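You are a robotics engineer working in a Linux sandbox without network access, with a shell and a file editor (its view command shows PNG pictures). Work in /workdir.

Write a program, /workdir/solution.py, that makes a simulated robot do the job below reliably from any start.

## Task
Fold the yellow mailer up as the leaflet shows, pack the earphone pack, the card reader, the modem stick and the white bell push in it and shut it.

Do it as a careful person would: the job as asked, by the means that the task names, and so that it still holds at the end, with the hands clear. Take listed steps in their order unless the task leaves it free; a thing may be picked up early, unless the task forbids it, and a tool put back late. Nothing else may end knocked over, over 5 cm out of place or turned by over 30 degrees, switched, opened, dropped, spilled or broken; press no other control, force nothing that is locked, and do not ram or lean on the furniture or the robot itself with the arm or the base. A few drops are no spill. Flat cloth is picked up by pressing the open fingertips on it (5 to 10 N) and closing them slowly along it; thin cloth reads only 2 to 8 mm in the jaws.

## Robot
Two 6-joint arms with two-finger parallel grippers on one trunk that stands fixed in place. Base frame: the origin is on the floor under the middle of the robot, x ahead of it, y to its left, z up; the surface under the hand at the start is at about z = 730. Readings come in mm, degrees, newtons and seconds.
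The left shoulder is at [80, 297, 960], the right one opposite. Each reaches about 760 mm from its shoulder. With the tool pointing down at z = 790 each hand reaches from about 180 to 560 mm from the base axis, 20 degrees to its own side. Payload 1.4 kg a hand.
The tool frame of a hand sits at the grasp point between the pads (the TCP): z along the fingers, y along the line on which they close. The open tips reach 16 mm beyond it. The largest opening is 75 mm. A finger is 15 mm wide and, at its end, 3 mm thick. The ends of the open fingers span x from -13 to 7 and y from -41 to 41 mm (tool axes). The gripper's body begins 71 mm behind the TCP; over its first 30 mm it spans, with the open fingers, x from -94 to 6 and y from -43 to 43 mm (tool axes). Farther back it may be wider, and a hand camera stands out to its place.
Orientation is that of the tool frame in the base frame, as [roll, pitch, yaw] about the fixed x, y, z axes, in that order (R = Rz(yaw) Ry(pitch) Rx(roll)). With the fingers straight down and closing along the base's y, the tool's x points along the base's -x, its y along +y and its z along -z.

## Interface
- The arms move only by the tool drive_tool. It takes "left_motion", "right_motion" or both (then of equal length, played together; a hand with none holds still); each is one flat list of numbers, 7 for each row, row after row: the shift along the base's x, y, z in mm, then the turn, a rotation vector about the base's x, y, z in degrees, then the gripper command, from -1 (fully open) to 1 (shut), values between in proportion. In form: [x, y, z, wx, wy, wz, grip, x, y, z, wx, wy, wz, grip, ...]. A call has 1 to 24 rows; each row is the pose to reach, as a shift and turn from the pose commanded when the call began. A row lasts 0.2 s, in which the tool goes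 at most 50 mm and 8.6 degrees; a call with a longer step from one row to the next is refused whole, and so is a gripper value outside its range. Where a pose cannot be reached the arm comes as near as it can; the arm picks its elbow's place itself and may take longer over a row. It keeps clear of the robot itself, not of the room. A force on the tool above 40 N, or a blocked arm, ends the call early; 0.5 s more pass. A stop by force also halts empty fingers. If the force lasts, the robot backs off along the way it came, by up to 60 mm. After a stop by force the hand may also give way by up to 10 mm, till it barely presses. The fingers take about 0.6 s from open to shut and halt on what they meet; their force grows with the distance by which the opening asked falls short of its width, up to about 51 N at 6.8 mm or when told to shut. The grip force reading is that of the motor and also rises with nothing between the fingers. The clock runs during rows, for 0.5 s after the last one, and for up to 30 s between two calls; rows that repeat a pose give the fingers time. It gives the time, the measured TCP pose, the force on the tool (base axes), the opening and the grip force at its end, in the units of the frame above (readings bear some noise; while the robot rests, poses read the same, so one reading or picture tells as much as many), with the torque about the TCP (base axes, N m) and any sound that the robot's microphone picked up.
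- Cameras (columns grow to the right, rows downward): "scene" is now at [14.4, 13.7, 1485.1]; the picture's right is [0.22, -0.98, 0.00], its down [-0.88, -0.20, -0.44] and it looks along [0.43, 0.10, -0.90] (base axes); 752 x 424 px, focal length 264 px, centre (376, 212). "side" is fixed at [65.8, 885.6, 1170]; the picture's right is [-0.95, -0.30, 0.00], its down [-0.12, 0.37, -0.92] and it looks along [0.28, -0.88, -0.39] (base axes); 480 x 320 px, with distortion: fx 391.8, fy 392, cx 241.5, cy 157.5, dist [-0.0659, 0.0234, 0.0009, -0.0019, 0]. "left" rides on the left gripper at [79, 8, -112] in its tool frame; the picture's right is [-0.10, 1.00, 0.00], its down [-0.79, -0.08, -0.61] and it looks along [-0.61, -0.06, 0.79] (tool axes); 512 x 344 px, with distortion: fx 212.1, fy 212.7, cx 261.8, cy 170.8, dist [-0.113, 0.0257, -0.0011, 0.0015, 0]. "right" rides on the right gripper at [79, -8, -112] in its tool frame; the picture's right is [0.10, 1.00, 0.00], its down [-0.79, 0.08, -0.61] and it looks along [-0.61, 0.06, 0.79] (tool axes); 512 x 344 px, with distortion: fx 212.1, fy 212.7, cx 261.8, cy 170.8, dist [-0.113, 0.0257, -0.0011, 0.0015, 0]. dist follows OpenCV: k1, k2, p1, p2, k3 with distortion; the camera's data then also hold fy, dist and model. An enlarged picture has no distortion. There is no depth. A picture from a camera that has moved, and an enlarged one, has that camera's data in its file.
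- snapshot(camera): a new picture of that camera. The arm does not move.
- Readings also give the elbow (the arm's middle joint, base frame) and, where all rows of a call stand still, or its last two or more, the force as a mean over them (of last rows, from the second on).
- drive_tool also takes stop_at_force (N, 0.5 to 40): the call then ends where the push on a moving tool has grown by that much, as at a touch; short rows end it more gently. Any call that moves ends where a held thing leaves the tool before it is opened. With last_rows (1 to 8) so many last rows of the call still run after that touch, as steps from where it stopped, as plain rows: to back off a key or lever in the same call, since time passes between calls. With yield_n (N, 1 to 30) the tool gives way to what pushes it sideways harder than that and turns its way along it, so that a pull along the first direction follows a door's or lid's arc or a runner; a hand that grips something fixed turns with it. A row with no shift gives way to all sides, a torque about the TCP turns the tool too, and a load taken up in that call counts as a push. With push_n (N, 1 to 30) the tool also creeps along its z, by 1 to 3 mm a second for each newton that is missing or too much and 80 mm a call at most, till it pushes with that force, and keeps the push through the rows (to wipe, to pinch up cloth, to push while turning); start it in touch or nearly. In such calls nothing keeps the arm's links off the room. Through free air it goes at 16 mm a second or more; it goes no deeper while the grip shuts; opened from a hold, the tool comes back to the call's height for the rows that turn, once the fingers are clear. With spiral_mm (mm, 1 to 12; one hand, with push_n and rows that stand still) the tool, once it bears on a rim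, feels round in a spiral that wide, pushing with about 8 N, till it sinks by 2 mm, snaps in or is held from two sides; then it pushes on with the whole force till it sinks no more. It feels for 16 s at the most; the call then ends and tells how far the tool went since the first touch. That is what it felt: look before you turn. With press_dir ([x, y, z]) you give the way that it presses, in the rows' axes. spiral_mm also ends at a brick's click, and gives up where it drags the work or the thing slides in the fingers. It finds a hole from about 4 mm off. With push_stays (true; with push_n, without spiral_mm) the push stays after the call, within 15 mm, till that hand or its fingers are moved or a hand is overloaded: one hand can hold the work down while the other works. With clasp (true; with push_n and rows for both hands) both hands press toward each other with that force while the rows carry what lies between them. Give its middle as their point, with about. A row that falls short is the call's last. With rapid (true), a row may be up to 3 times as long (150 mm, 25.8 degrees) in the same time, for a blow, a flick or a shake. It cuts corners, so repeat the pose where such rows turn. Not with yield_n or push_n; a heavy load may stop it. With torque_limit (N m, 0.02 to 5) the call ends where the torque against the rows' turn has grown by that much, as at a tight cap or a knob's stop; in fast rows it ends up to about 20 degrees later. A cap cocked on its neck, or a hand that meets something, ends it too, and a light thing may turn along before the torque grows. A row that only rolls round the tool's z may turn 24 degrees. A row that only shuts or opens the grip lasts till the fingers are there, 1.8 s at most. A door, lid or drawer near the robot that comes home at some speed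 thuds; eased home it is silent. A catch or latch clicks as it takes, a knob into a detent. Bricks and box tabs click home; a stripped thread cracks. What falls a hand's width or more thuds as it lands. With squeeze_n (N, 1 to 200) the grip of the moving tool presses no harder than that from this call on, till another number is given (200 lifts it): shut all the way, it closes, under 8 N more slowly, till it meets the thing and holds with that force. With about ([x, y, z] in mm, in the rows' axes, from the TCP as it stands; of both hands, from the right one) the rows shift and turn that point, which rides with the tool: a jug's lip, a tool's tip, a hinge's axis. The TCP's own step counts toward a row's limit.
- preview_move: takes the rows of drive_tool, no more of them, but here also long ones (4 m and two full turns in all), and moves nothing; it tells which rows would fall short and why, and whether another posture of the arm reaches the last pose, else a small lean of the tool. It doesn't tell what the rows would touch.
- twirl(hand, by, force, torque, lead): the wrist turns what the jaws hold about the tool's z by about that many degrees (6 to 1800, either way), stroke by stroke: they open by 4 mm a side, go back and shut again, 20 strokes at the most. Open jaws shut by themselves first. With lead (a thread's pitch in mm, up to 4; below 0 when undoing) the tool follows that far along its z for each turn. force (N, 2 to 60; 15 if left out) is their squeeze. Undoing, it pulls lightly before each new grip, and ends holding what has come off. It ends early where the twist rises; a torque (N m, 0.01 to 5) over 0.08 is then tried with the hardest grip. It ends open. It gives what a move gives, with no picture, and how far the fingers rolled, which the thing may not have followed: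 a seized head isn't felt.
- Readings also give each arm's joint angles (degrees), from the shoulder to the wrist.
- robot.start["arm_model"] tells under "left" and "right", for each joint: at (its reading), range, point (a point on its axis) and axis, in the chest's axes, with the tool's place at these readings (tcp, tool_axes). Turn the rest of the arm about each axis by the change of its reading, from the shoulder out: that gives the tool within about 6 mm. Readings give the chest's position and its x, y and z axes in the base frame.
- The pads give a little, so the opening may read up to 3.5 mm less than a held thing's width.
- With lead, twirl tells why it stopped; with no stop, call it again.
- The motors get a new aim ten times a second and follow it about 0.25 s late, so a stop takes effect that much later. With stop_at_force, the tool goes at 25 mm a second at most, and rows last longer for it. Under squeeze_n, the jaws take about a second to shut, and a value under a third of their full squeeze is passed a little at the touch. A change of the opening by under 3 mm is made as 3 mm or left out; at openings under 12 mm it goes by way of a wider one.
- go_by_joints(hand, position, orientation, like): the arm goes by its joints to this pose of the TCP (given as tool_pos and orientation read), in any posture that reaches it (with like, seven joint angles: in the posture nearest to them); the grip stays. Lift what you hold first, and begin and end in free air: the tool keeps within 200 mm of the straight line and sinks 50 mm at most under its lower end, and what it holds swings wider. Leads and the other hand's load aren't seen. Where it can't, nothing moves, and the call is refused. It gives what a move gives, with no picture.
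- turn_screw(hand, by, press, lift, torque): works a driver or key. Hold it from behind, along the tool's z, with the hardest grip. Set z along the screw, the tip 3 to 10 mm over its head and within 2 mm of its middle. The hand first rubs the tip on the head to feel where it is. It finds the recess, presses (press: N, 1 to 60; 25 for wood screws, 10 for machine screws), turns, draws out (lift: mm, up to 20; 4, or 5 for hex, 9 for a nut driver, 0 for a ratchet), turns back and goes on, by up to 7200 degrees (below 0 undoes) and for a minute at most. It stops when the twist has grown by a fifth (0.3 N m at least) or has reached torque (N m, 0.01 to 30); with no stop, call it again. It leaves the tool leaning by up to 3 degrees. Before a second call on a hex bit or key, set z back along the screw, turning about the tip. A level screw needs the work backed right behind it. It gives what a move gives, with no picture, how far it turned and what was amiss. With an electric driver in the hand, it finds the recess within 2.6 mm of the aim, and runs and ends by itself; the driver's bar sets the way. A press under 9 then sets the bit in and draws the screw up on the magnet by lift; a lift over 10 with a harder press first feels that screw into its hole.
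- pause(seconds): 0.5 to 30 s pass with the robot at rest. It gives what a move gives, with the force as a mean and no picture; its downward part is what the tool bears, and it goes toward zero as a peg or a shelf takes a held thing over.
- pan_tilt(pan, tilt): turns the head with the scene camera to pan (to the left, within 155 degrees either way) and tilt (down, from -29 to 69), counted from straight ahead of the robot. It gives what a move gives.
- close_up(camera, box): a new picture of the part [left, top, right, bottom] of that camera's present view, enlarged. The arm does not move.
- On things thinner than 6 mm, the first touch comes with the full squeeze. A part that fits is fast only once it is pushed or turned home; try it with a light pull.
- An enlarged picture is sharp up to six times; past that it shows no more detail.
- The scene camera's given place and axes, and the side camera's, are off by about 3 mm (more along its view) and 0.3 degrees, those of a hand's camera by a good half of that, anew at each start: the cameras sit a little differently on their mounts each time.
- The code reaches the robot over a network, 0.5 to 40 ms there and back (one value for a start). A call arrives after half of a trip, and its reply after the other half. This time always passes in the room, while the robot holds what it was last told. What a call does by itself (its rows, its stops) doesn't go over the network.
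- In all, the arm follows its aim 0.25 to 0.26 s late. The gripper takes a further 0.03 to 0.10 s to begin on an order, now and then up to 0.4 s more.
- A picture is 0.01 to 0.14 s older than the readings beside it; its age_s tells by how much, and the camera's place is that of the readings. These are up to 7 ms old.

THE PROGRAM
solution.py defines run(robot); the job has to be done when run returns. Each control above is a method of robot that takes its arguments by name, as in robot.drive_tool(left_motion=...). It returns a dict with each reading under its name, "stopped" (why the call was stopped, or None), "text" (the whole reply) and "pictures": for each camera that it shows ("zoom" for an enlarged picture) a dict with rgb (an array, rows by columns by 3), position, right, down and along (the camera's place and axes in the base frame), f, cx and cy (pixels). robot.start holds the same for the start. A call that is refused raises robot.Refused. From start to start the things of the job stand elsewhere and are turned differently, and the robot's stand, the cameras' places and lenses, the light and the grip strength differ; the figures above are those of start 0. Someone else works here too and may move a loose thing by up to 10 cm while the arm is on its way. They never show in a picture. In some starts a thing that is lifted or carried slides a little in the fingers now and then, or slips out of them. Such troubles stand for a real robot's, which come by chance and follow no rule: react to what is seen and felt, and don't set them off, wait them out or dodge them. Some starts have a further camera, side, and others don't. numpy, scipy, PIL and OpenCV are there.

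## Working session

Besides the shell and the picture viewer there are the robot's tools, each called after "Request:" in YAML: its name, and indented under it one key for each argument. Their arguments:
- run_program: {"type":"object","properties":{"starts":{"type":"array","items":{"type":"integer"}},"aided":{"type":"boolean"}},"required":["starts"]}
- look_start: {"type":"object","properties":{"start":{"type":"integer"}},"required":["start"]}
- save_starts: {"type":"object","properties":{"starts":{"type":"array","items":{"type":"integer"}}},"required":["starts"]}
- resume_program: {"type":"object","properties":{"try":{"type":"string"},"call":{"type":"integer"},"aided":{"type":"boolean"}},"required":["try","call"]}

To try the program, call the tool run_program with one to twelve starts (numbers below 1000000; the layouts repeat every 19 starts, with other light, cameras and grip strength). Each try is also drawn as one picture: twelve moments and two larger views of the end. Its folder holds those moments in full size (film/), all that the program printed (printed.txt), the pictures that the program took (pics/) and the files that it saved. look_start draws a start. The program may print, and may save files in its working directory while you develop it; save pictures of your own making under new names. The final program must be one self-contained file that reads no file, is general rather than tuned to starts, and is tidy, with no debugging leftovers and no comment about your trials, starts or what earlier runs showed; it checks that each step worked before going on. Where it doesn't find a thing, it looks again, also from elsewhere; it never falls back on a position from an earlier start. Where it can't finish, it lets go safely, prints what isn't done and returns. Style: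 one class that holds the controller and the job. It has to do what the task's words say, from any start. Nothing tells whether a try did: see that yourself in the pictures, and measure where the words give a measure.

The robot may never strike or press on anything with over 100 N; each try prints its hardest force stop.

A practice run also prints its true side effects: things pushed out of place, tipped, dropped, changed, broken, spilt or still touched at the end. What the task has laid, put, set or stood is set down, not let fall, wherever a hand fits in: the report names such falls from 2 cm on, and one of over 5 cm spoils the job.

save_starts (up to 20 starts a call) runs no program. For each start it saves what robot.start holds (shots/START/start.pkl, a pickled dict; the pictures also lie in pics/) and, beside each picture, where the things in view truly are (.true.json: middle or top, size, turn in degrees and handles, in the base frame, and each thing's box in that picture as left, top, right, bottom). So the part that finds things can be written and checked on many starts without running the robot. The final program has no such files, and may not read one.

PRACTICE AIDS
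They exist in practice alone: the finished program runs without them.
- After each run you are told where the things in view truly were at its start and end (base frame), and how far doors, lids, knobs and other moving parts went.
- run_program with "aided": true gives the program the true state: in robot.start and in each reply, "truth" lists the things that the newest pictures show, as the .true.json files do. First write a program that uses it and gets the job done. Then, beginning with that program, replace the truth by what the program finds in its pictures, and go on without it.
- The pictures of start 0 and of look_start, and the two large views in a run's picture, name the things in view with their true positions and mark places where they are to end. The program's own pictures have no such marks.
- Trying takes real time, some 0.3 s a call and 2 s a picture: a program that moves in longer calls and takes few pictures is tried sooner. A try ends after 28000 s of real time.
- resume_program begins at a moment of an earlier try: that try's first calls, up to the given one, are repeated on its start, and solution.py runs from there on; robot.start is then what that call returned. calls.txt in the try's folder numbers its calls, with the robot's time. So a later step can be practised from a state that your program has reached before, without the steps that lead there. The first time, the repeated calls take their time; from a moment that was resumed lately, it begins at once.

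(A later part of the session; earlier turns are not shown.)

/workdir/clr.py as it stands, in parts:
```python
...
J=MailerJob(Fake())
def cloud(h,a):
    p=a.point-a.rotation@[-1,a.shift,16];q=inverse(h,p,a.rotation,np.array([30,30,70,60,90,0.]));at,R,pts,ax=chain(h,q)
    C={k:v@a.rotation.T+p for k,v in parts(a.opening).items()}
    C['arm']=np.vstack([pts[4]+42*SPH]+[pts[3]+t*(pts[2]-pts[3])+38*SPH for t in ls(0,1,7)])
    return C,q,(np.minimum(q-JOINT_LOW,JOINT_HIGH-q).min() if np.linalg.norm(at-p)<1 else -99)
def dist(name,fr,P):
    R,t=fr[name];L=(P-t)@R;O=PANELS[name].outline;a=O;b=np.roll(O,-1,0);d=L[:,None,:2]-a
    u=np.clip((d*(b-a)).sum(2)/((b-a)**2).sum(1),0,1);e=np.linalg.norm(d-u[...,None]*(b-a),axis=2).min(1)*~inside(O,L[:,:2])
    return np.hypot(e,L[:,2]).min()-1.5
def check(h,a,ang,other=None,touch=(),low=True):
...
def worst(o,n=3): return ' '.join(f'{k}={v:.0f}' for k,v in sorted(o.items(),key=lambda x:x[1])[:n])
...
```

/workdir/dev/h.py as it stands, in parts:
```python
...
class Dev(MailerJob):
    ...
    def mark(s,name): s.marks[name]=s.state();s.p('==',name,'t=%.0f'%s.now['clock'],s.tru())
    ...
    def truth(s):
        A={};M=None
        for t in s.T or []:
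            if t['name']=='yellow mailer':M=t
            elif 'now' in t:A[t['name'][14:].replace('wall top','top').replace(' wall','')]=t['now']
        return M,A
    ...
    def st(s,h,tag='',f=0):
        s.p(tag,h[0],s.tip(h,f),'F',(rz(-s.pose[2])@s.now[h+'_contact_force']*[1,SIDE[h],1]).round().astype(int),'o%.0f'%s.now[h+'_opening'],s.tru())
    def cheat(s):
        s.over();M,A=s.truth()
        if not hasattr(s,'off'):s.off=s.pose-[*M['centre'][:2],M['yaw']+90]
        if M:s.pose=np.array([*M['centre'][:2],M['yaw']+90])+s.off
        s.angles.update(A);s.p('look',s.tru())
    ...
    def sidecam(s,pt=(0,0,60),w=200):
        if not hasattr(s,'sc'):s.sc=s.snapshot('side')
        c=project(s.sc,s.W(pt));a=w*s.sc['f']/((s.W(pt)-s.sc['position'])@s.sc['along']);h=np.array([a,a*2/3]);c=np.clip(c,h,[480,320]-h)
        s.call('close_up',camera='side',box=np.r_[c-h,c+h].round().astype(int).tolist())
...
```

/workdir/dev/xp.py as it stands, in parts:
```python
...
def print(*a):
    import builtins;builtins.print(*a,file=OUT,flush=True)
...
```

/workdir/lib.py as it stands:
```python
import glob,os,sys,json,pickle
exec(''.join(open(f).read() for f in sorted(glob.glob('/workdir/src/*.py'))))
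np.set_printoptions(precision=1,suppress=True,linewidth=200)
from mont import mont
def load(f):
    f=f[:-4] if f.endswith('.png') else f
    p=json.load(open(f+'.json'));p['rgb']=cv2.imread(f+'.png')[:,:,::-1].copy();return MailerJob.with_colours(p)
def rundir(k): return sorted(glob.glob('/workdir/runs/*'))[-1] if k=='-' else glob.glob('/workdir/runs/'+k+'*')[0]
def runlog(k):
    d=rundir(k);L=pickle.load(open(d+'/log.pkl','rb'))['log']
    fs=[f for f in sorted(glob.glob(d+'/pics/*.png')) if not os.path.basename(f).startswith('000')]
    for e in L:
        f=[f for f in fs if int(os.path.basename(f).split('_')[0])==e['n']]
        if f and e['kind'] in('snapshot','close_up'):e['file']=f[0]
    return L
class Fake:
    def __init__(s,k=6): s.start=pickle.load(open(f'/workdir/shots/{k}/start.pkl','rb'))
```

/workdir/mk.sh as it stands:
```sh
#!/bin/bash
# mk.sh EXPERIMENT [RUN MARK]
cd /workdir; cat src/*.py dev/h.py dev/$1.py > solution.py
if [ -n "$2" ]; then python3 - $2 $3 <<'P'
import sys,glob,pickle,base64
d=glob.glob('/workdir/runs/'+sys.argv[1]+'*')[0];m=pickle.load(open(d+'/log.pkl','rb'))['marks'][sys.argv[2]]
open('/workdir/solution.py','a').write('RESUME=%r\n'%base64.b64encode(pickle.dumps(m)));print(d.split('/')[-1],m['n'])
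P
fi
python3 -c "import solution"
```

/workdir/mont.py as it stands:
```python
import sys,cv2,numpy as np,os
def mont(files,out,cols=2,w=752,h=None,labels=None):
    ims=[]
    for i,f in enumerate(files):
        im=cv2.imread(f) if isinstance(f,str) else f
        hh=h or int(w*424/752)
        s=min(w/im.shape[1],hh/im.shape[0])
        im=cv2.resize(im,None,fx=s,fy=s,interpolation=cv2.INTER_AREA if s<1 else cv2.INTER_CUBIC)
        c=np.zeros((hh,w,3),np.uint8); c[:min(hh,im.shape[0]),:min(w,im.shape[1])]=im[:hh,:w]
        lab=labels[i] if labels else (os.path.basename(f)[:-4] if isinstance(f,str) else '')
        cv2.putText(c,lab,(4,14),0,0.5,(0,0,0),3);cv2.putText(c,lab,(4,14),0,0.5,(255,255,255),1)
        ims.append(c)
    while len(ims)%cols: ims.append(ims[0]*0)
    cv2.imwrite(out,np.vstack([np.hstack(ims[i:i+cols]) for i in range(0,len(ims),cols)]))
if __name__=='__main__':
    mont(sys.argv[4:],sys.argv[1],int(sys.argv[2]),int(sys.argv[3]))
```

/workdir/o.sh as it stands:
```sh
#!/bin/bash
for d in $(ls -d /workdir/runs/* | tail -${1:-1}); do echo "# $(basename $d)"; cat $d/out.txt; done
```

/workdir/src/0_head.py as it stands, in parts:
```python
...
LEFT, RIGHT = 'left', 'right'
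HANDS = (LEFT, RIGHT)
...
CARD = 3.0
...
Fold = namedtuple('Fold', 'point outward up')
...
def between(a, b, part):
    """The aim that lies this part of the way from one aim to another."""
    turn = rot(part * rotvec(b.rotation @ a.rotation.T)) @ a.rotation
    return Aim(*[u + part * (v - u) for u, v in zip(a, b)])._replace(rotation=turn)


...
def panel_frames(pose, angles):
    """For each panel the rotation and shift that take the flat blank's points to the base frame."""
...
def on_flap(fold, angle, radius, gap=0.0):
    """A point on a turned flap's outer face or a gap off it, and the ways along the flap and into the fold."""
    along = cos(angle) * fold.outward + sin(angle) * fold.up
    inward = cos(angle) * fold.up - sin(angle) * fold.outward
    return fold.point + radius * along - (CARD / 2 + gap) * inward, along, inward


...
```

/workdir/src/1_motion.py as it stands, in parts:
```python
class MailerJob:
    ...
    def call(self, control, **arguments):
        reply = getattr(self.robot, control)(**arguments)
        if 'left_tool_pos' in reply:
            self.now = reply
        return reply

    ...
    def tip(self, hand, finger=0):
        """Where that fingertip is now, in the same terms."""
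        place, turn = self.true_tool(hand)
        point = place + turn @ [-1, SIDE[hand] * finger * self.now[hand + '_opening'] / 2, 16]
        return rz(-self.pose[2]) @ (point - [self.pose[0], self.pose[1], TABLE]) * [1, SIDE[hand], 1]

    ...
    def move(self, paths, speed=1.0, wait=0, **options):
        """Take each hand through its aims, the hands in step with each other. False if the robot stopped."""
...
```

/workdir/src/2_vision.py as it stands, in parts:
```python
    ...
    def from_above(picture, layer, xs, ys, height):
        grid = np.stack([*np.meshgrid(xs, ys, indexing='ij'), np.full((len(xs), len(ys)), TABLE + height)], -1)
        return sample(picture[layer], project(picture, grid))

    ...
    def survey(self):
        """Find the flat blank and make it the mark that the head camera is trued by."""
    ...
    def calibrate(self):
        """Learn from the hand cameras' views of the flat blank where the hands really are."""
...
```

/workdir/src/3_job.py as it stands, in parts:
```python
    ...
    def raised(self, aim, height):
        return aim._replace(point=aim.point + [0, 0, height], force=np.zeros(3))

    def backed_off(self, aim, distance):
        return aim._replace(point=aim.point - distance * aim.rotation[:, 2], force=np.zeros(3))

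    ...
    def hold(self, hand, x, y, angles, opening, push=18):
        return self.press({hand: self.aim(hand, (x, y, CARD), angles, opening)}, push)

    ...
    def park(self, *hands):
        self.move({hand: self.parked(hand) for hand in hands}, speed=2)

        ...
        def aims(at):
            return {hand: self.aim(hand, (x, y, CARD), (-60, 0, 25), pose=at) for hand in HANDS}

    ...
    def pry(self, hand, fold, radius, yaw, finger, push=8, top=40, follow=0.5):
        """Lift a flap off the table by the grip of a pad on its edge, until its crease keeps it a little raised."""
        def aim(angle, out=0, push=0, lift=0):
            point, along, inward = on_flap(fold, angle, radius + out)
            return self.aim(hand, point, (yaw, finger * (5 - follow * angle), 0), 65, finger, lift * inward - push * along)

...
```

View /workdir/v/a.png

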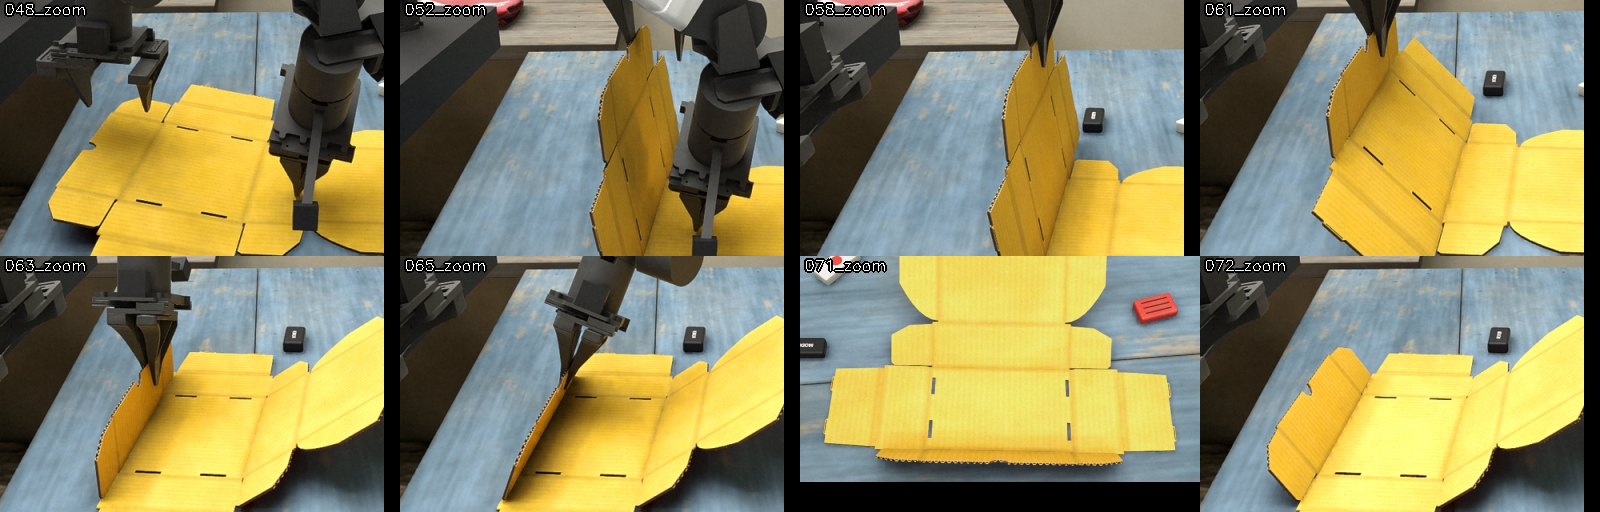

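```bash
cd /workdir
cat >> src/3_job.py <<'E'

    def arc(self, hand, fold, keys, opening=0, finger=0, push=0.0):
        """Aims that take a fingertip round a crease. keys: (fold angle, radius, hand angles)."""
        path = []
        for (low, near, first), (high, far, last) in zip(keys, keys[1:]):
            for part in np.linspace(0, 1, int(np.ceil(abs(high - low) / 15)) + 1)[bool(path):]:
                angle = low + part * (high - low)
                point, _, inward = on_flap(fold, angle, near + part * (far - near))
                force = push * (angle - keys[0][0]) / (keys[-1][0] - keys[0][0]) * inward
                path.append(between(*[self.aim(hand, point, turn, opening, finger, force) for turn in (first, last)], part))
        return path

    def crease(self, hand, path, back, tag=''):
        """Fold a flap right over, keep it there until the crease has set, and let it come back gently."""
        self.move({hand: [self.backed_off(path[0], 110), self.backed_off(path[0], 40)]}, speed=2)
        self.move({hand: path}, speed=0.8)
        self.st(hand, 'over ' + tag)
        self.call('pause', seconds=6)
        self.st(hand, 'held')
        self.sidecam()
        self.move({hand: [aim._replace(force=np.zeros(3)) for aim in path[:-back - 2:-1]]}, speed=0.8)
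        self.move({hand: self.backed_off(self.aims[hand], 100)}, speed=1.5)
        self.st(hand, 'left')

    def wall_fold(self, end, y):
        return Fold(np.array([61.5 * end, y, CARD / 2]), end * X, Z)

    def ear_fold(self, end, wall, height):
        point, _, inward = on_flap(self.wall_fold(end, 95.3), wall, height, -CARD / 2)
        return Fold(point, Y, inward)
E
cat > d1.py <<'E'
from clr import *
J.pose=np.array([360,0,0.]);hold=J.aim(RIGHT,(0,195,3),(-90,0,35),75)
def show(P,keys,name,W,touch,lag=0,rest=0):
    A=np.linspace(keys[0][0],keys[-1][0],len(P))
    print(name);print('  in',worst(path(LEFT,[(J.backed_off(P[0],d),{**W,name:rest}) for d in(0,20,40,70,110)],hold)))
    for a,t in list(zip(P,A))[::2]+[(P[-1],A[-1])]:
        w={**W,name:max(rest,min(140,t-lag))};print('  %.0f'%t,worst(check(LEFT,a,w,hold,touch)),'| tip %.0f'%dist(touch[0],panel_frames(J.pose,w),cloud(LEFT,a)[0]['tip']))
k=[(25,62,(-90,-14,20)),(60,50,(-90,-12,20)),(146,48,(-90,-5,20))]
show(J.arc(LEFT,J.wall_fold(-1,55),k,35,-1),k,'front',{'back':35},['front'],0,55)
k=[(22,180,(-90,12,40)),(45,160,(-90,12,40)),(90,150,(-90,8,40)),(144,150,(-90,5,40))]
show(J.arc(LEFT,J.wall_fold(1,104),k,40,1),k,'back',{'front':84},['left wing'],0,35)
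W={'front':84,'back':84}
k=[(-28,45,(-90,0,35)),(70,42,(-90,0,35)),(155,42,(-90,0,15))]
show(J.arc(LEFT,J.ear_fold(-1,84,42),k),k,'left front ear',W,['left front ear'],-8)
k=[(-25,45,(-90,-10,60)),(40,45,(-90,-15,55)),(155,42,(-90,-20,10))]
show(J.arc(LEFT,J.ear_fold(1,84,40),k),k,'left back ear',{**W,'left front ear':84},['left back ear'],-8)
E
python3 d1.py
```

```text
front
  in tip/front=-1 root/slab=2 body/slab=5
  25 body/slab=6 root/slab=8 root/front=22 | tip -1
  52 root/front=30 root/slab=30 body/slab=31 | tip 2
  79 root/front=29 root/left front ear=35 jl=43 | tip 4
  106 root/front=32 root/left front ear=38 jl=50 | tip 1
  133 root/front=36 root/left front ear=41 jl=56 | tip -1
  146 root/front=32 root/left front ear=37 tip/back=53 | tip -1
back
  in jl=-99 tip/left wing=-1 tip/lid=11
  22 jl=-99 tip/lid=11 root/left wing=15 | tip -1
  49 jl=11 tip/lid=11 tip/flap=17 | tip 4
  76 tip/lid=11 tip/flap=17 root/flap=18 | tip 2
  103 tip/lid=10 tip/flap=21 root/flap=22 | tip -1
  130 tip/lid=11 tip/flap=17 root/flap=24 | tip -1
  144 tip/lid=11 tip/flap=18 root/left wing=19 | tip -1
left front ear
  in tip/left front ear=11 jl=27 root/left front ear=32
  -28 jl=27 root/left front ear=32 tip/front=34 | tip 11
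  0 jl=32 tip/front=37 root/left front ear=37 | tip -1
  28 tip/front=34 jl=37 root/left front ear=39 | tip -1
  56 tip/front=33 root/left front ear=41 jl=41 | tip -1
  85 tip/front=33 root/left front ear=37 root/front=42 | tip 0
  113 tip/front=27 root/left front ear=31 root/front=32 | tip -1
  141 tip/front=16 root/front=26 root/left front ear=26 | tip -1
  155 tip/front=8 root/front=25 root/left front ear=27 | tip -1
left back ear
  in tip/left back ear=6 jl=6 root/left wing=8
  -25 root/left wing=8 cam/table=10 tip/left wing=22 | tip 6
  3 root/left wing=11 cam/table=16 tip/left wing=21 | tip -1
  30 root/left wing=22 cam/table=23 tip/left wing=25 | tip 1
  58 root/left wing=29 body/left wing=33 tip/left front ear=34 | tip 3
  86 tip/left front ear=19 root/left wing=30 body/left wing=32 | tip 3
  113 tip/left front ear=17 root/left front ear=24 root/left wing=29 | tip 1
  141 root/left wing=21 root/lid=21 body/left wing=23 | tip -1
  155 root/lid=14 tip/back=14 body/lid=16 | tip -1
```

```bash
cd /workdir && cat > d2.py <<'E'
from lib import *
T=[]
xs,ys=np.arange(900,100,-4.),np.arange(560,-560,-4.)
for k in range(19):
    p=load(f'shots/{k}/pics/000_scene') if os.path.exists(f'shots/{k}/pics/000_scene.png') else load(glob.glob(f'shots/{k}/pics/*scene.png')[0])
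    im=np.nan_to_num(MailerJob.from_above(p,'smooth',xs,ys,0)).astype(np.uint8)[:,:,::-1].copy()
    for x in(200,300,600,700):cv2.line(im,(0,int((900-x)/4)),(280,int((900-x)/4)),(0,0,255) if x in(300,700) else (255,255,255),1)
    cv2.line(im,(140,0),(140,200),(255,255,255),1);cv2.putText(im,str(k),(3,16),0,.6,(0,255,0),2);T.append(im)
T.append(T[0]*0);cv2.imwrite('v/a.png',np.vstack([np.hstack(T[i:i+5]) for i in range(0,20,5)]))
E
python3 d2.py
```

```text
(no output)
```

View /workdir/v/a.png

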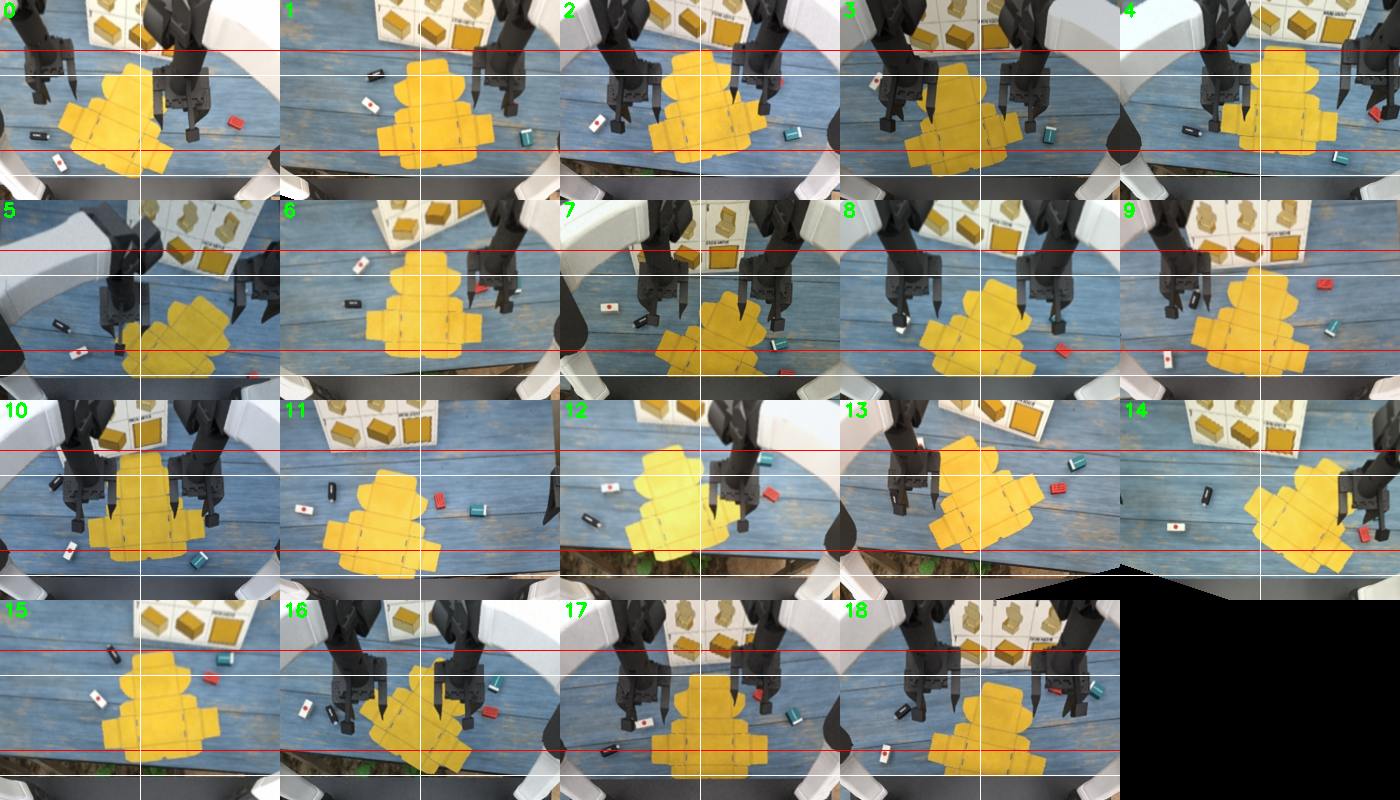

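```bash
cd /workdir
cat > dev/x5.py <<'E'
def experiment(s):
    L,R=LEFT,RIGHT
    s.park(*HANDS);s.survey();s.calibrate();s.park(*HANDS);s.cheat();s.mark('cal')
    if s.pose[2]>0:L,R=R,L
    s.hold(R,35,10,(-90,15,35),0,24)
    f=s.wall_fold(-1,62)
    for N in(5,7,9,12,15):
        s.p('N',N);ok=s.pry(L,f,62.8,-90,-1,N,40,.5)
        s.move({L:s.raised(s.aims[L],30)})
        if s.truth()[1].get('front',0)>3:break
E
./mk.sh x5
```

```text
(no output)
```

Request:
run_program:
  starts: [2,4,10,15]
  aided: true

```text
start 2: the program ran to its end; ended at 73 s after 58 calls; force stops 0; side effects: spares box is still touched; picture: runs/022_start2/film.png
truly, at the start (base frame, mm): yellow mailer middle [393.0, -27.0, 731.0], turned -77.0 degrees; earphone pack middle [358.0, -360.0, 738.0], turned 102.0 degrees; yellow mailer inside top [397.0, -26.0, 733.0], turned -77.0 degrees; card reader middle [565.0, -293.0, 738.0], turned -111.0 degrees; modem stick middle [506.0, 327.0, 738.0], turned 56.0 degrees; white bell push middle [399.0, 404.0, 739.0], turned 138.0 degrees; yellow mailer right front ear middle [331.0, -167.0, 731.0], turned to -0.0 degrees (shut 90.0, open 0.0); yellow mailer right outer wall middle [422.0, -154.0, 731.0], turned to 0.0 degrees (shut 90.0, open 0.0); yellow mailer right wall top middle [429.0, -188.0, 731.0], turned to 0.0 degrees (shut 90.0, open 0.0); yellow mailer front wall middle [302.0, -48.0, 731.0], turned to 0.0 degrees (shut 90.0, open 0.0); yellow mailer right inner wall middle [437.0, -221.0, 731.0], turned to 0.0 degrees (shut 90.0, open 0.0); yellow mailer left inner wall middle [348.0, 167.0, 731.0], turned to 0.0 degrees (shut 90.0, open 0.0); yellow mailer left wall top middle [356.0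, 134.0, 731.0], turned to 0.0 degrees (shut 90.0, open 0.0); yellow mailer left front ear middle [276.0, 72.0, 731.0], turned to -0.0 degrees (shut 90.0, open 0.0); yellow mailer left outer wall middle [364.0, 100.0, 731.0], turned to 0.0 degrees (shut 90.0, open 0.0); yellow mailer right back ear middle [509.0, -126.0, 731.0], turned to 0.0 degrees (shut 90.0, open 0.0)
truly, at the end (base frame, mm): yellow mailer middle [396.0, -27.0, 731.0], turned -76.0 degrees; earphone pack middle [358.0, -360.0, 738.0], turned 102.0 degrees; yellow mailer inside top [399.0, -26.0, 733.0], turned -76.0 degrees; card reader middle [565.0, -293.0, 738.0], turned -111.0 degrees; modem stick middle [506.0, 327.0, 738.0], turned 56.0 degrees; white bell push middle [399.0, 404.0, 739.0], turned 138.0 degrees; yellow mailer back wall middle [486.0, -5.0, 732.0], turned to 0.0 degrees (shut 90.0, open 0.0); yellow mailer front wall middle [306.0, -50.0, 732.0], turned to 0.1 degrees (shut 90.0, open 0.0); yellow mailer right front ear middle [336.0, -168.0, 732.0], turned to 0.0 degrees (shut 90.0, open 0.0); yellow mailer left back ear middle [455.0, 114.0, 732.0], turned to 0.1 degrees (shut 90.0, open 0.0); yellow mailer left outer wall middle [364.0, 99.0, 732.0], turned to 0.0 degrees (shut 90.0, open 0.0); yellow mailer lid middle [575.0, 17.0, 732.0], turned to -0.0 degrees (shut 90.0, open 0.0); yellow mailer right outer wall middle [427.0, -154.0, 732.0], turned to 0.0 degrees (shut 90.0, open 0.0); yellow mailer right back ear middle [514.0, -124.0, 732.0], turned to 0.0 degrees (shut 90.0, open 0.0); yellow mailer left wall top middle [356.0, 133.0, 732.0], turned to 0.0 degrees (shut 90.0, open 0.0); yellow mailer right wall top middle [435.0, -187.0, 732.0], turned to -0.0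 degrees (shut 90.0, open 0.0)
truly, parts that move: yellow mailer right front ear turns from 90 (shut) to 0 (open) degrees: -0 at the start, -0 to -0 on the way, 0 at the end; yellow mailer right outer wall turns from 90 (shut) to 0 (open) degrees: 0 at the start, 0 to 0 on the way, 0 at the end; yellow mailer right wall top turns from 90 (shut) to 0 (open) degrees: 0 at the start, 0 to 0 on the way, -0 at the end; yellow mailer front wall turns from 90 (shut) to 0 (open) degrees: 0 at the start, 0 to 2.6 on the way, 0.1 at the end; yellow mailer right inner wall turns from 90 (shut) to 0 (open) degrees: 0 at the start, 0 to 0 on the way, 0 at the end; yellow mailer left inner wall turns from 90 (shut) to 0 (open) degrees: 0 at the start, 0 to 0 on the way, 0 at the end; yellow mailer left wall top turns from 90 (shut) to 0 (open) degrees: 0 at the start, 0 to 0 on the way, 0 at the end; yellow mailer left front ear turns from 90 (shut) to 0 (open) degrees: -0 at the start, -0 to -0 on the way, 0 at the end

start 4: the program ran to its end; ended at 78 s after 58 calls; force stops 0; side effects: spares box is still touched; picture: runs/022_start4/film.png
truly, at the start (base frame, mm): yellow mailer middle [409.0, -74.0, 731.0], turned -95.0 degrees; earphone pack middle [264.0, -315.0, 738.0], turned -105.0 degrees; yellow mailer inside top [413.0, -74.0, 733.0], turned -95.0 degrees; card reader middle [438.0, -457.0, 738.0], turned -132.0 degrees; modem stick middle [370.0, 271.0, 738.0], turned -105.0 degrees; white bell push middle [521.0, 169.0, 739.0], turned 97.0 degrees; yellow mailer left front ear middle [328.0, 56.0, 731.0], turned to -0.0 degrees (shut 90.0, open 0.0); yellow mailer left wall top middle [423.0, 91.0, 731.0], turned to 0.0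 degrees (shut 90.0, open 0.0); yellow mailer left outer wall middle [420.0, 56.0, 731.0], turned to 0.0 degrees (shut 90.0, open 0.0); yellow mailer left inner wall middle [425.0, 125.0, 731.0], turned to 0.0 degrees (shut 90.0, open 0.0); yellow mailer front wall middle [317.0, -66.0, 731.0], turned to 0.0 degrees (shut 90.0, open 0.0); yellow mailer right front ear middle [308.0, -188.0, 731.0], turned to -0.0 degrees (shut 90.0, open 0.0); yellow mailer left back ear middle [511.0, 41.0, 731.0], turned to 0.0 degrees (shut 90.0, open 0.0); yellow mailer right wall top middle [396.0, -238.0, 731.0], turned to 0.0 degrees (shut 90.0, open 0.0); yellow mailer right inner wall middle [393.0, -272.0, 731.0], turned to 0.0 degrees (shut 90.0, open 0.0); yellow mailer right outer wall middle [399.0, -203.0, 731.0], turned to 0.0 degrees (shut 90.0, open 0.0)
truly, at the end (base frame, mm): yellow mailer middle [417.0, -72.0, 731.0], turned -98.0 degrees; earphone pack middle [264.0, -315.0, 738.0], turned -105.0 degrees; yellow mailer inside top [421.0, -73.0, 733.0], turned -98.0 degrees; card reader middle [438.0, -457.0, 738.0], turned -132.0 degrees; modem stick middle [370.0, 271.0, 738.0], turned -105.0 degrees; white bell push middle [521.0, 169.0, 739.0], turned 97.0 degrees; yellow mailer back wall middle [509.0, -86.0, 731.0], turned to 0.0 degrees (shut 90.0, open 0.0); yellow mailer front wall middle [325.0, -59.0, 732.0], turned to -0.0 degrees (shut 90.0, open 0.0); yellow mailer left front ear middle [344.0, 62.0, 732.0], turned to 0.0 degrees (shut 90.0, open 0.0); yellow mailer right outer wall middle [398.0, -201.0, 732.0], turned to 0.1 degrees (shut 90.0, open 0.0); yellow mailer right back ear middle [490.0, -207.0, 732.0], turned to 0.1 degrees (shut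 90.0, open 0.0); yellow mailer right wall top middle [393.0, -235.0, 732.0], turned to 0.0 degrees (shut 90.0, open 0.0); yellow mailer lid middle [600.0, -99.0, 732.0], turned to 0.0 degrees (shut 90.0, open 0.0); yellow mailer left outer wall middle [436.0, 56.0, 732.0], turned to 0.0 degrees (shut 90.0, open 0.0); yellow mailer left back ear middle [526.0, 35.0, 732.0], turned to 0.0 degrees (shut 90.0, open 0.0); yellow mailer right front ear middle [308.0, -180.0, 732.0], turned to 0.0 degrees (shut 90.0, open 0.0)
truly, parts that move: yellow mailer left front ear turns from 90 (shut) to 0 (open) degrees: -0 at the start, -0 to -0 on the way, 0 at the end; yellow mailer left wall top turns from 90 (shut) to 0 (open) degrees: 0 at the start, 0 to 0 on the way, -0 at the end; yellow mailer left outer wall turns from 90 (shut) to 0 (open) degrees: 0 at the start, 0 to 0 on the way, 0 at the end; yellow mailer left inner wall turns from 90 (shut) to 0 (open) degrees: 0 at the start, 0 to 0 on the way, -0 at the end; yellow mailer front wall turns from 90 (shut) to 0 (open) degrees: 0 at the start, 0 to 0.8 on the way, -0 at the end; yellow mailer right front ear turns from 90 (shut) to 0 (open) degrees: -0 at the start, -0 to -0 on the way, 0 at the end; yellow mailer left back ear turns from 90 (shut) to 0 (open) degrees: 0 at the start, 0 to 0 on the way, 0 at the end; yellow mailer right wall top turns from 90 (shut) to 0 (open) degrees: 0 at the start, 0 to 0 on the way, 0 at the end

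start 10: the program ran to its end; ended at 74 s after 58 calls; force stops 0; side effects: spares box is still touched; picture: runs/022_start10/film.png
truly, at the start (base frame, mm): yellow mailer middle [386.0, -26.0, 731.0], turned -85.0 degrees; earphone pack middle [257.0, -233.0, 738.0], turned 135.0 degrees; yellow mailer inside top [390.0, -26.0, 733.0], turned -85.0 degrees; card reader middle [569.0, -214.0, 738.0], turned -40.0 degrees; modem stick middle [561.0, 332.0, 738.0], turned 136.0 degrees; white bell push middle [293.0, 274.0, 739.0], turned 153.0 degrees; yellow mailer left front ear middle [284.0, 88.0, 731.0], turned to -0.0 degrees (shut 90.0, open 0.0); yellow mailer right front ear middle [306.0, -156.0, 731.0], turned to -0.0 degrees (shut 90.0, open 0.0); yellow mailer left wall top middle [372.0, 138.0, 731.0], turned to 0.0 degrees (shut 90.0, open 0.0); yellow mailer left outer wall middle [375.0, 103.0, 731.0], turned to 0.0 degrees (shut 90.0, open 0.0); yellow mailer left inner wall middle [369.0, 172.0, 731.0], turned to 0.0 degrees (shut 90.0, open 0.0); yellow mailer right outer wall middle [398.0, -156.0, 731.0], turned to 0.0 degrees (shut 90.0, open 0.0); yellow mailer front wall middle [294.0, -34.0, 731.0], turned to 0.0 degrees (shut 90.0, open 0.0); yellow mailer right wall top middle [401.0, -190.0, 731.0], turned to 0.0 degrees (shut 90.0, open 0.0); yellow mailer right inner wall middle [404.0, -225.0, 731.0], turned to 0.0 degrees (shut 90.0, open 0.0); yellow mailer left back ear middle [467.0, 104.0, 731.0], turned to 0.0 degrees (shut 90.0, open 0.0)
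truly, at the end (base frame, mm): yellow mailer middle [391.0, -27.0, 731.0], turned -83.0 degrees; earphone pack middle [257.0, -233.0, 738.0], turned 135.0 degrees; yellow mailer inside top [395.0, -26.0, 733.0], turned -83.0 degrees; card reader middle [569.0, -214.0, 738.0], turned -40.0 degrees; modem stick middle [561.0, 332.0, 738.0], turned 136.0 degrees; white bell push middle [293.0, 274.0, 739.0], turned 153.0 degrees; yellow mailer back wall middle [484.0, -16.0, 731.0], turned to 0.0 degrees (shut 90.0, open 0.0); yellow mailer front wall middle [299.0, -38.0, 732.0], turned to 0.2 degrees (shut 90.0, open 0.0); yellow mailer right front ear middle [315.0, -159.0, 732.0], turned to 0.0 degrees (shut 90.0, open 0.0); yellow mailer left back ear middle [468.0, 106.0, 732.0], turned to 0.1 degrees (shut 90.0, open 0.0); yellow mailer left outer wall middle [376.0, 102.0, 732.0], turned to 0.0 degrees (shut 90.0, open 0.0); yellow mailer lid middle [574.0, -5.0, 732.0], turned to 0.0 degrees (shut 90.0, open 0.0); yellow mailer right outer wall middle [407.0, -156.0, 732.0], turned to 0.0 degrees (shut 90.0, open 0.0); yellow mailer left wall top middle [372.0, 137.0, 732.0], turned to -0.0 degrees (shut 90.0, open 0.0); yellow mailer right back ear middle [497.0, -138.0, 732.0], turned to 0.1 degrees (shut 90.0, open 0.0); yellow mailer right wall top middle [411.0, -191.0, 732.0], turned to 0.0 degrees (shut 90.0, open 0.0)
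truly, parts that move: yellow mailer left front ear turns from 90 (shut) to 0 (open) degrees: -0 at the start, -0 to -0 on the way, 0 at the end; yellow mailer right front ear turns from 90 (shut) to 0 (open) degrees: -0 at the start, -0 to -0 on the way, 0 at the end; yellow mailer left wall top turns from 90 (shut) to 0 (open) degrees: 0 at the start, 0 to 0 on the way, -0 at the end; yellow mailer left outer wall turns from 90 (shut) to 0 (open) degrees: 0 at the start, 0 to 0 on the way, 0 at the end; yellow mailer left inner wall turns from 90 (shut) to 0 (open) degrees: 0 at the start, 0 to 0 on the way, 0 at the end; yellow mailer right outer wall turns from 90 (shut) to 0 (open) degrees: 0 at the start, 0 to 0 on the way, 0 at the end; yellow mailer front wall turns from 90 (shut) to 0 (open) degrees: 0 at the start, 0 to 1.9 on the way, 0.2 at the end; yellow mailer right wall top turns from 90 (shut) to 0 (open) degrees: 0 at the start, 0 to 0 on the way, 0 at the end

start 15: the program ran to its end; ended at 74 s after 58 calls; force stops 0; side effects: spares box is still touched; picture: runs/022_start15/film.png
truly, at the start (base frame, mm): yellow mailer middle [385.0, -77.0, 731.0], turned -83.0 degrees; earphone pack middle [651.0, -327.0, 738.0], turned 88.0 degrees; yellow mailer inside top [389.0, -77.0, 733.0], turned -83.0 degrees; card reader middle [579.0, -275.0, 738.0], turned 69.0 degrees; modem stick middle [676.0, 110.0, 738.0], turned 34.0 degrees; white bell push middle [494.0, 168.0, 739.0], turned 43.0 degrees; yellow mailer right inner wall middle [408.0, -275.0, 731.0], turned to 0.0 degrees (shut 90.0, open 0.0); yellow mailer right wall top middle [404.0, -241.0, 731.0], turned to 0.0 degrees (shut 90.0, open 0.0);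 yellow mailer right front ear middle [308.0, -209.0, 731.0], turned to -0.0 degrees (shut 90.0, open 0.0); yellow mailer left inner wall middle [362.0, 121.0, 731.0], turned to 0.0 degrees (shut 90.0, open 0.0); yellow mailer right outer wall middle [400.0, -206.0, 731.0], turned to 0.0 degrees (shut 90.0, open 0.0); yellow mailer left wall top middle [366.0, 86.0, 731.0], turned to 0.0 degrees (shut 90.0, open 0.0)
truly, at the end (base frame, mm): yellow mailer middle [390.0, -77.0, 731.0], turned -82.0 degrees; earphone pack middle [651.0, -327.0, 738.0], turned 88.0 degrees; yellow mailer inside top [394.0, -77.0, 733.0], turned -82.0 degrees; card reader middle [579.0, -275.0, 738.0], turned 69.0 degrees; modem stick middle [676.0, 110.0, 738.0], turned 34.0 degrees; white bell push middle [494.0, 168.0, 739.0], turned 43.0 degrees; yellow mailer back wall middle [482.0, -64.0, 732.0], turned to 0.0 degrees (shut 90.0, open 0.0); yellow mailer front wall middle [298.0, -91.0, 732.0], turned to 0.0 degrees (shut 90.0, open 0.0); yellow mailer right front ear middle [317.0, -212.0, 732.0], turned to 0.0 degrees (shut 90.0, open 0.0); yellow mailer left back ear middle [463.0, 57.0, 732.0], turned to 0.1 degrees (shut 90.0, open 0.0); yellow mailer left outer wall middle [371.0, 51.0, 732.0], turned to 0.0 degrees (shut 90.0, open 0.0); yellow mailer right outer wall middle [409.0, -206.0, 732.0], turned to 0.0 degrees (shut 90.0, open 0.0); yellow mailer lid middle [573.0, -51.0, 732.0], turned to -0.0 degrees (shut 90.0, open 0.0); yellow mailer left wall top middle [366.0, 86.0, 732.0], turned to -0.0 degrees (shut 90.0, open 0.0); yellow mailer right back ear middle [498.0, -185.0, 732.0], turned to 0.1 degrees (shut 90.0, open 0.0); yellow mailer left front ear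 middle [282.0, 30.0, 732.0], turned to 0.0 degrees (shut 90.0, open 0.0)
truly, parts that move: yellow mailer right inner wall turns from 90 (shut) to 0 (open) degrees: 0 at the start, 0 to 0 on the way, 0 at the end; yellow mailer right wall top turns from 90 (shut) to 0 (open) degrees: 0 at the start, 0 to 0 on the way, 0 at the end; yellow mailer right front ear turns from 90 (shut) to 0 (open) degrees: -0 at the start, -0 to -0 on the way, 0 at the end; yellow mailer left inner wall turns from 90 (shut) to 0 (open) degrees: 0 at the start, 0 to 0 on the way, 0 at the end; yellow mailer right outer wall turns from 90 (shut) to 0 (open) degrees: 0 at the start, 0 to 0 on the way, 0 at the end; yellow mailer left wall top turns from 90 (shut) to 0 (open) degrees: 0 at the start, 0 to 0 on the way, -0 at the end; yellow mailer right back ear turns from 90 (shut) to 0 (open) degrees: 0 at the start, 0 to 0.1 on the way, 0.1 at the end; yellow mailer front wall turns from 90 (shut) to 0 (open) degrees: 0 at the start, 0 to 2.8 on the way, 0 at the end
```

```bash
cd /workdir && ./o.sh 4 | grep -v " off "
```

```text
# 022_start10
30 look M[386, -26, 731],5,t0 
30 == cal t=25 M[386, -26, 731],5,t0 
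33 N 5
35 pushed r [-122.2   61.6    3.8] F [-7  2  3] o66 M[387, -26, 731],5,t0 
36 up r [-88.4  56.8  37.9] F [-7  5  2] o66 M[387, -26, 731],5,t0 
38 N 7
40 pushed r [-120.6   61.1    5.4] F [-9  2  2] o66 M[387, -26, 731],5,t0 fr=1
41 up r [-81.4  55.   35.5] F [0 0 0] o66 M[387, -26, 731],5,t0 
43 N 9
45 pushed r [-119.7   60.1    4.9] F [-8  1 -1] o67 M[388, -26, 731],6,t0 
46 up r [-74.6  54.2  35.1] F [-6  3  2] o66 M[388, -26, 731],6,t0 
48 N 12
50 pushed r [-118.7   60.2    5.1] F [-10   0  -1] o67 M[388, -26, 731],6,t0 
51 up r [-68.   52.7  35.5] F [-6  2  2] o66 M[388, -26, 731],6,t0 
53 N 15
55 pushed r [-114.2   62.8    7.3] F [-11   3  -3] o64 M[391, -27, 731],7,t0 fr=2
56 up r [-59.   49.4  38.5] F [-9  3  4] o64 M[391, -27, 731],7,t0 
58 end t=74 real=151
# 022_start15
30 look M[385, -77, 731],7,t0 
30 == cal t=26 M[385, -77, 731],7,t0 
33 N 5
35 pushed r [-122.3   62.3    2.6] F [-6  1  0] o66 M[386, -77, 731],7,t0 
36 up r [-86.9  55.8  38.5] F [-7  3  2] o65 M[386, -77, 731],7,t0 
38 N 7
40 pushed r [-120.7   61.7    3.2] F [-6  0  0] o66 M[386, -77, 731],7,t0 
41 up r [-79.1  53.7  37.4] F [-4  1  1] o65 M[386, -77, 731],7,t0 
43 N 9
45 pushed r [-119.7   61.1    3.4] F [-8  0 -2] o66 M[387, -77, 731],7,t0 fr=1
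46 up r [-71.7  52.8  36.4] F [-8  2  1] o65 M[387, -77, 731],7,t0 
48 N 12
50 pushed r [-118.2   62.2    3.8] F [-8  0 -3] o66 M[387, -77, 731],7,t0 
51 up r [-62.7  50.1  38.8] F [-8  1  3] o65 M[387, -77, 731],7,t0 
53 N 15
55 pushed r [-114.4   63.6    6.6] F [-9  1 -4] o66 M[390, -77, 731],8,t0 fr=3
56 up r [-55.8  47.7  40.7] F [-5 -1  4] o65 M[390, -77, 731],8,t0 
58 end t=74 real=148
# 022_start2
30 look M[393, -27, 731],13,t0 
30 == cal t=25 M[393, -27, 731],13,t0 
33 N 5
35 pushed r [-123.2   60.3    1.6] F [-7  2  2] o65 M[393, -27, 731],13,t0 
36 up r [-89.   58.7  36.3] F [-7  4  1] o65 M[393, -27, 731],13,t0 
38 N 7
40 pushed r [-122.3   60.2    1.7] F [-2 -2 -2] o66 M[394, -27, 731],13,t0 
41 up r [-81.7  56.7  33.7] F [-9  3  3] o65 M[394, -27, 731],13,t0 
43 N 9
45 pushed r [-121.2   59.4    3.7] F [-13   3   0] o66 M[394, -27, 731],13,t0 fr=2
46 up r [-73.5  55.7  32. ] F [-7  2  2] o65 M[394, -27, 731],13,t0 
48 N 12
50 pushed r [-120.    58.8    4.7] F [-12   4   0] o66 M[395, -27, 731],14,t0 fr=3
51 up r [-67.2  51.6  34. ] F [-5  1  3] o65 M[395, -27, 731],14,t0 
53 N 15
55 pushed r [-118.6   59.     4.2] F [-11   3   0] o66 M[395, -27, 731],14,t0 fr=2
56 up r [-61.3  48.6  36.4] F [-12   5   5] o65 M[396, -27, 731],14,t0 
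58 end t=73 real=148
# 022_start4
30 look M[409, -74, 731],-5,t0 
30 == cal t=26 M[409, -74, 731],-5,t0 
33 N 5
34 STOP None ['row 8 (row 8: the arm would meet the other arm; short by 6.0 mm and 1.0 degrees)']
35 pushed l [-120.8   63.2    1.6] F [-6  4  2] o64 M[409, -73, 731],-5,t0 
36 STOP None ['row 9 (row 9: the arm would meet the other arm; short by 3.0 mm and 3.0 degrees)']
36 up l [-92.3  60.5  28.5] F [-5  4  1] o64 M[409, -73, 731],-5,t0 fr=1
38 N 7
40 pushed l [-120.2   64.2    1.8] F [-9  3  0] o64 M[409, -73, 731],-5,t0 
41 STOP None ['row 9 (row 9: the arm would meet the other arm; short by 3.0 mm and 4.0 degrees)']
41 up l [-85.4  60.   27.7] F [-5  3  1] o64 M[409, -73, 731],-5,t0 
43 N 9
45 pushed l [-118.6   63.     2.4] F [-10   4   2] o64 M[410, -73, 731],-5,t0 
46 STOP None ['row 9 (row 9: the arm would meet the other arm; short by 3.0 mm and 5.0 degrees)']
46 up l [-79.5  60.2  23.2] F [-5  3  1] o64 M[410, -73, 731],-5,t0 
48 N 12
50 pushed l [-114.4   65.6    2.6] F [-10   3   1] o64 M[412, -73, 731],-6,t0 
51 STOP None ['row 8 (row 8: the arm would meet the other arm; short by 3.0 mm and 3.0 degrees)']
51 up l [-66.9  58.8  24.2] F [ 1 -1  0] o64 M[412, -73, 731],-6,t0 
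53 N 15
55 pushed l [-62.1  53.1  10.1] F [-2  2  0] o64 M[417, -72, 731],-8,t0 
56 STOP None ['row 8 (row 8: the arm would meet the other arm; short by 5.0 mm and 6.0 degrees)']
56 up l [-55.6  56.7  20.9] F [-4  4  2] o64 M[417, -72, 731],-8,t0 
58 end t=78 real=169
```

```bash
cd /workdir
cat > dev/x5.py <<'E'
def experiment(s):
    L,R=RIGHT,LEFT
    s.hold(R,35,10,(-90,15,35),0,26)
    fold=s.wall_fold(-1,62);radius=62.8
    for N,a0,follow in((6,5,.5),(9,5,.5),(13,5,.5),(13,3.5,1),(17,3.5,1)):
        def aim(angle,out=0,push=0,lift=0):
            point,along,inward=on_flap(fold,angle,radius+out)
            return s.aim(L,point,(-90,-(a0-follow*angle),0),70,-1,lift*inward-push*along)
        s.move({L:[s.raised(aim(0,14),60),s.raised(aim(0,14),12)]},speed=2)
        s.move({L:[aim(0,14),aim(0,14,0,-3),aim(0,0,3,-3),aim(0,0,N,-3)]},speed=.3,wait=1);o=[]
        for t,f in((1,0),(3,1.5),(5,2.5),(7,3.5),(9,4),(12,4.5),(16,4.5),(21,4.5),(27,4.5),(34,4.5)):
            s.move({L:aim(t,0,N,f)});A=s.truth()[1].get('front',0);o.append('%.1f(%.0f)'%(A,s.tip(L,-1)[2]))
            if np.linalg.norm(s.tip(L,-1)-fold.point)<radius-20:break
        s.p(N,a0,follow,*o);s.move({L:s.raised(aim(t),20)})
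        if A>15:break
E
./mk.sh x5 022_start15 cal
```

```text
022_start15 30
```

Request:
resume_program:
  try: "022_start15"
  call: 30
  aided: true

```text
start 15: the program ran to its end; ended at 72 s after 40 calls; force stops 0; side effects: spares box is still touched; spares box front is still touched; picture: runs/023_start15/film.png
truly, at the start (base frame, mm): yellow mailer middle [385.0, -77.0, 731.0], turned -83.0 degrees; earphone pack middle [651.0, -327.0, 738.0], turned 88.0 degrees; yellow mailer inside top [389.0, -77.0, 733.0], turned -83.0 degrees; card reader middle [579.0, -275.0, 738.0], turned 69.0 degrees; modem stick middle [676.0, 110.0, 738.0], turned 34.0 degrees; white bell push middle [494.0, 168.0, 739.0], turned 43.0 degrees; yellow mailer right inner wall middle [408.0, -275.0, 731.0], turned to 0.0 degrees (shut 90.0, open 0.0); yellow mailer right wall top middle [404.0, -241.0, 731.0], turned to 0.0 degrees (shut 90.0, open 0.0); yellow mailer right front ear middle [308.0, -209.0, 731.0], turned to -0.0 degrees (shut 90.0, open 0.0); yellow mailer left inner wall middle [362.0, 121.0, 731.0], turned to 0.0 degrees (shut 90.0, open 0.0); yellow mailer right outer wall middle [400.0, -206.0, 731.0], turned to 0.0 degrees (shut 90.0, open 0.0); yellow mailer left wall top middle [366.0, 86.0, 731.0], turned to 0.0 degrees (shut 90.0, open 0.0)
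truly, at the end (base frame, mm): yellow mailer middle [392.0, -78.0, 731.0], turned -81.0 degrees; earphone pack middle [651.0, -327.0, 738.0], turned 88.0 degrees; yellow mailer inside top [396.0, -77.0, 733.0], turned -81.0 degrees; card reader middle [579.0, -275.0, 738.0], turned 69.0 degrees; modem stick middle [676.0, 110.0, 738.0], turned 34.0 degrees; white bell push middle [494.0, 168.0, 739.0], turned 43.0 degrees; yellow mailer front wall middle [301.0, -92.0, 739.0], turned to 13.3 degrees (shut 90.0, open 0.0); yellow mailer back wall middle [484.0, -64.0, 732.0], turned to 0.0 degrees (shut 90.0, open 0.0); yellow mailer right front ear middle [321.0, -213.0, 738.0], turned to 0.0 degrees (shut 90.0, open 0.0); yellow mailer left back ear middle [463.0, 57.0, 732.0], turned to 0.1 degrees (shut 90.0, open 0.0); yellow mailer left outer wall middle [372.0, 50.0, 732.0], turned to 0.0 degrees (shut 90.0, open 0.0); yellow mailer right outer wall middle [412.0, -206.0, 732.0], turned to 0.1 degrees (shut 90.0, open 0.0); yellow mailer right wall top middle [417.0, -241.0, 732.0], turned to -0.0 degrees (shut 90.0, open 0.0); yellow mailer lid middle [574.0, -50.0, 732.0], turned to -0.0 degrees (shut 90.0, open 0.0); yellow mailer left wall top middle [366.0, 85.0, 732.0], turned to -0.0 degrees (shut 90.0, open 0.0); yellow mailer right back ear middle [501.0, -185.0, 732.0], turned to 0.1 degrees (shut 90.0, open 0.0)
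truly, parts that move: yellow mailer right inner wall turns from 90 (shut) to 0 (open) degrees: 0 at the start, 0 to 0 on the way, 0 at the end; yellow mailer right wall top turns from 90 (shut) to 0 (open) degrees: 0 at the start, 0 to 0 on the way, -0 at the end; yellow mailer right front ear turns from 90 (shut) to 0 (open) degrees: -0 at the start, -0 to -0 on the way, 0 at the end; yellow mailer left inner wall turns from 90 (shut) to 0 (open) degrees: 0 at the start, 0 to 0 on the way, 0 at the end; yellow mailer right outer wall turns from 90 (shut) to 0 (open) degrees: 0 at the start, 0 to 0.1 on the way, 0.1 at the end; yellow mailer left wall top turns from 90 (shut) to 0 (open) degrees: 0 at the start, 0 to 0 on the way, -0 at the end; yellow mailer right back ear turns from 90 (shut) to 0 (open) degrees: 0 at the start, 0 to 0.1 on the way, 0.1 at the end; yellow mailer front wall turns from 90 (shut) to 0 (open) degrees: 0 at the start, 0 to 13.4 on the way, 13.3 at the end
```

```bash
cd /workdir && ./o.sh
```

```text
# 023_start15
38 6 5 0.5 1.8(5) 5.1(9) 0.7(14)
44 9 5 0.5 3.3(6) 6.1(10) 0.0(18)
50 13 5 0.5 5.1(9) 8.6(13) 0.1(21)
56 13 3.5 1 6.2(10) 9.5(13) 0.0(18)
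65 STOP None ['row 1 (row 1: the arm would meet the other arm; short by 3.0 mm and 3.0 degrees)']
66 STOP None ['row 1 (row 1: the arm would meet the other arm; short by 30.0 mm and 2.0 degrees)']
67 STOP None ['row 1 (row 1: the arm would meet the other arm; short by 22.0 mm and 2.0 degrees)']
68 STOP None ['row 1 (row 1: the arm would meet the other arm; short by 17.0 mm and 3.0 degrees)']
69 STOP None ['row 1 (row 1: the arm would meet the other arm; short by 15.0 mm and 4.0 degrees)']
69 17 3.5 1 8.4(13) 13.4(17) 13.4(17) 13.4(17) 13.4(17) 13.4(17) 13.4(17) 13.4(17) 13.3(17) 13.3(17)
70 STOP None ['row 1 (row 1: the arm would meet the other arm; short by 4.0 mm and 6.0 degrees)']
70 end t=72 real=115
```

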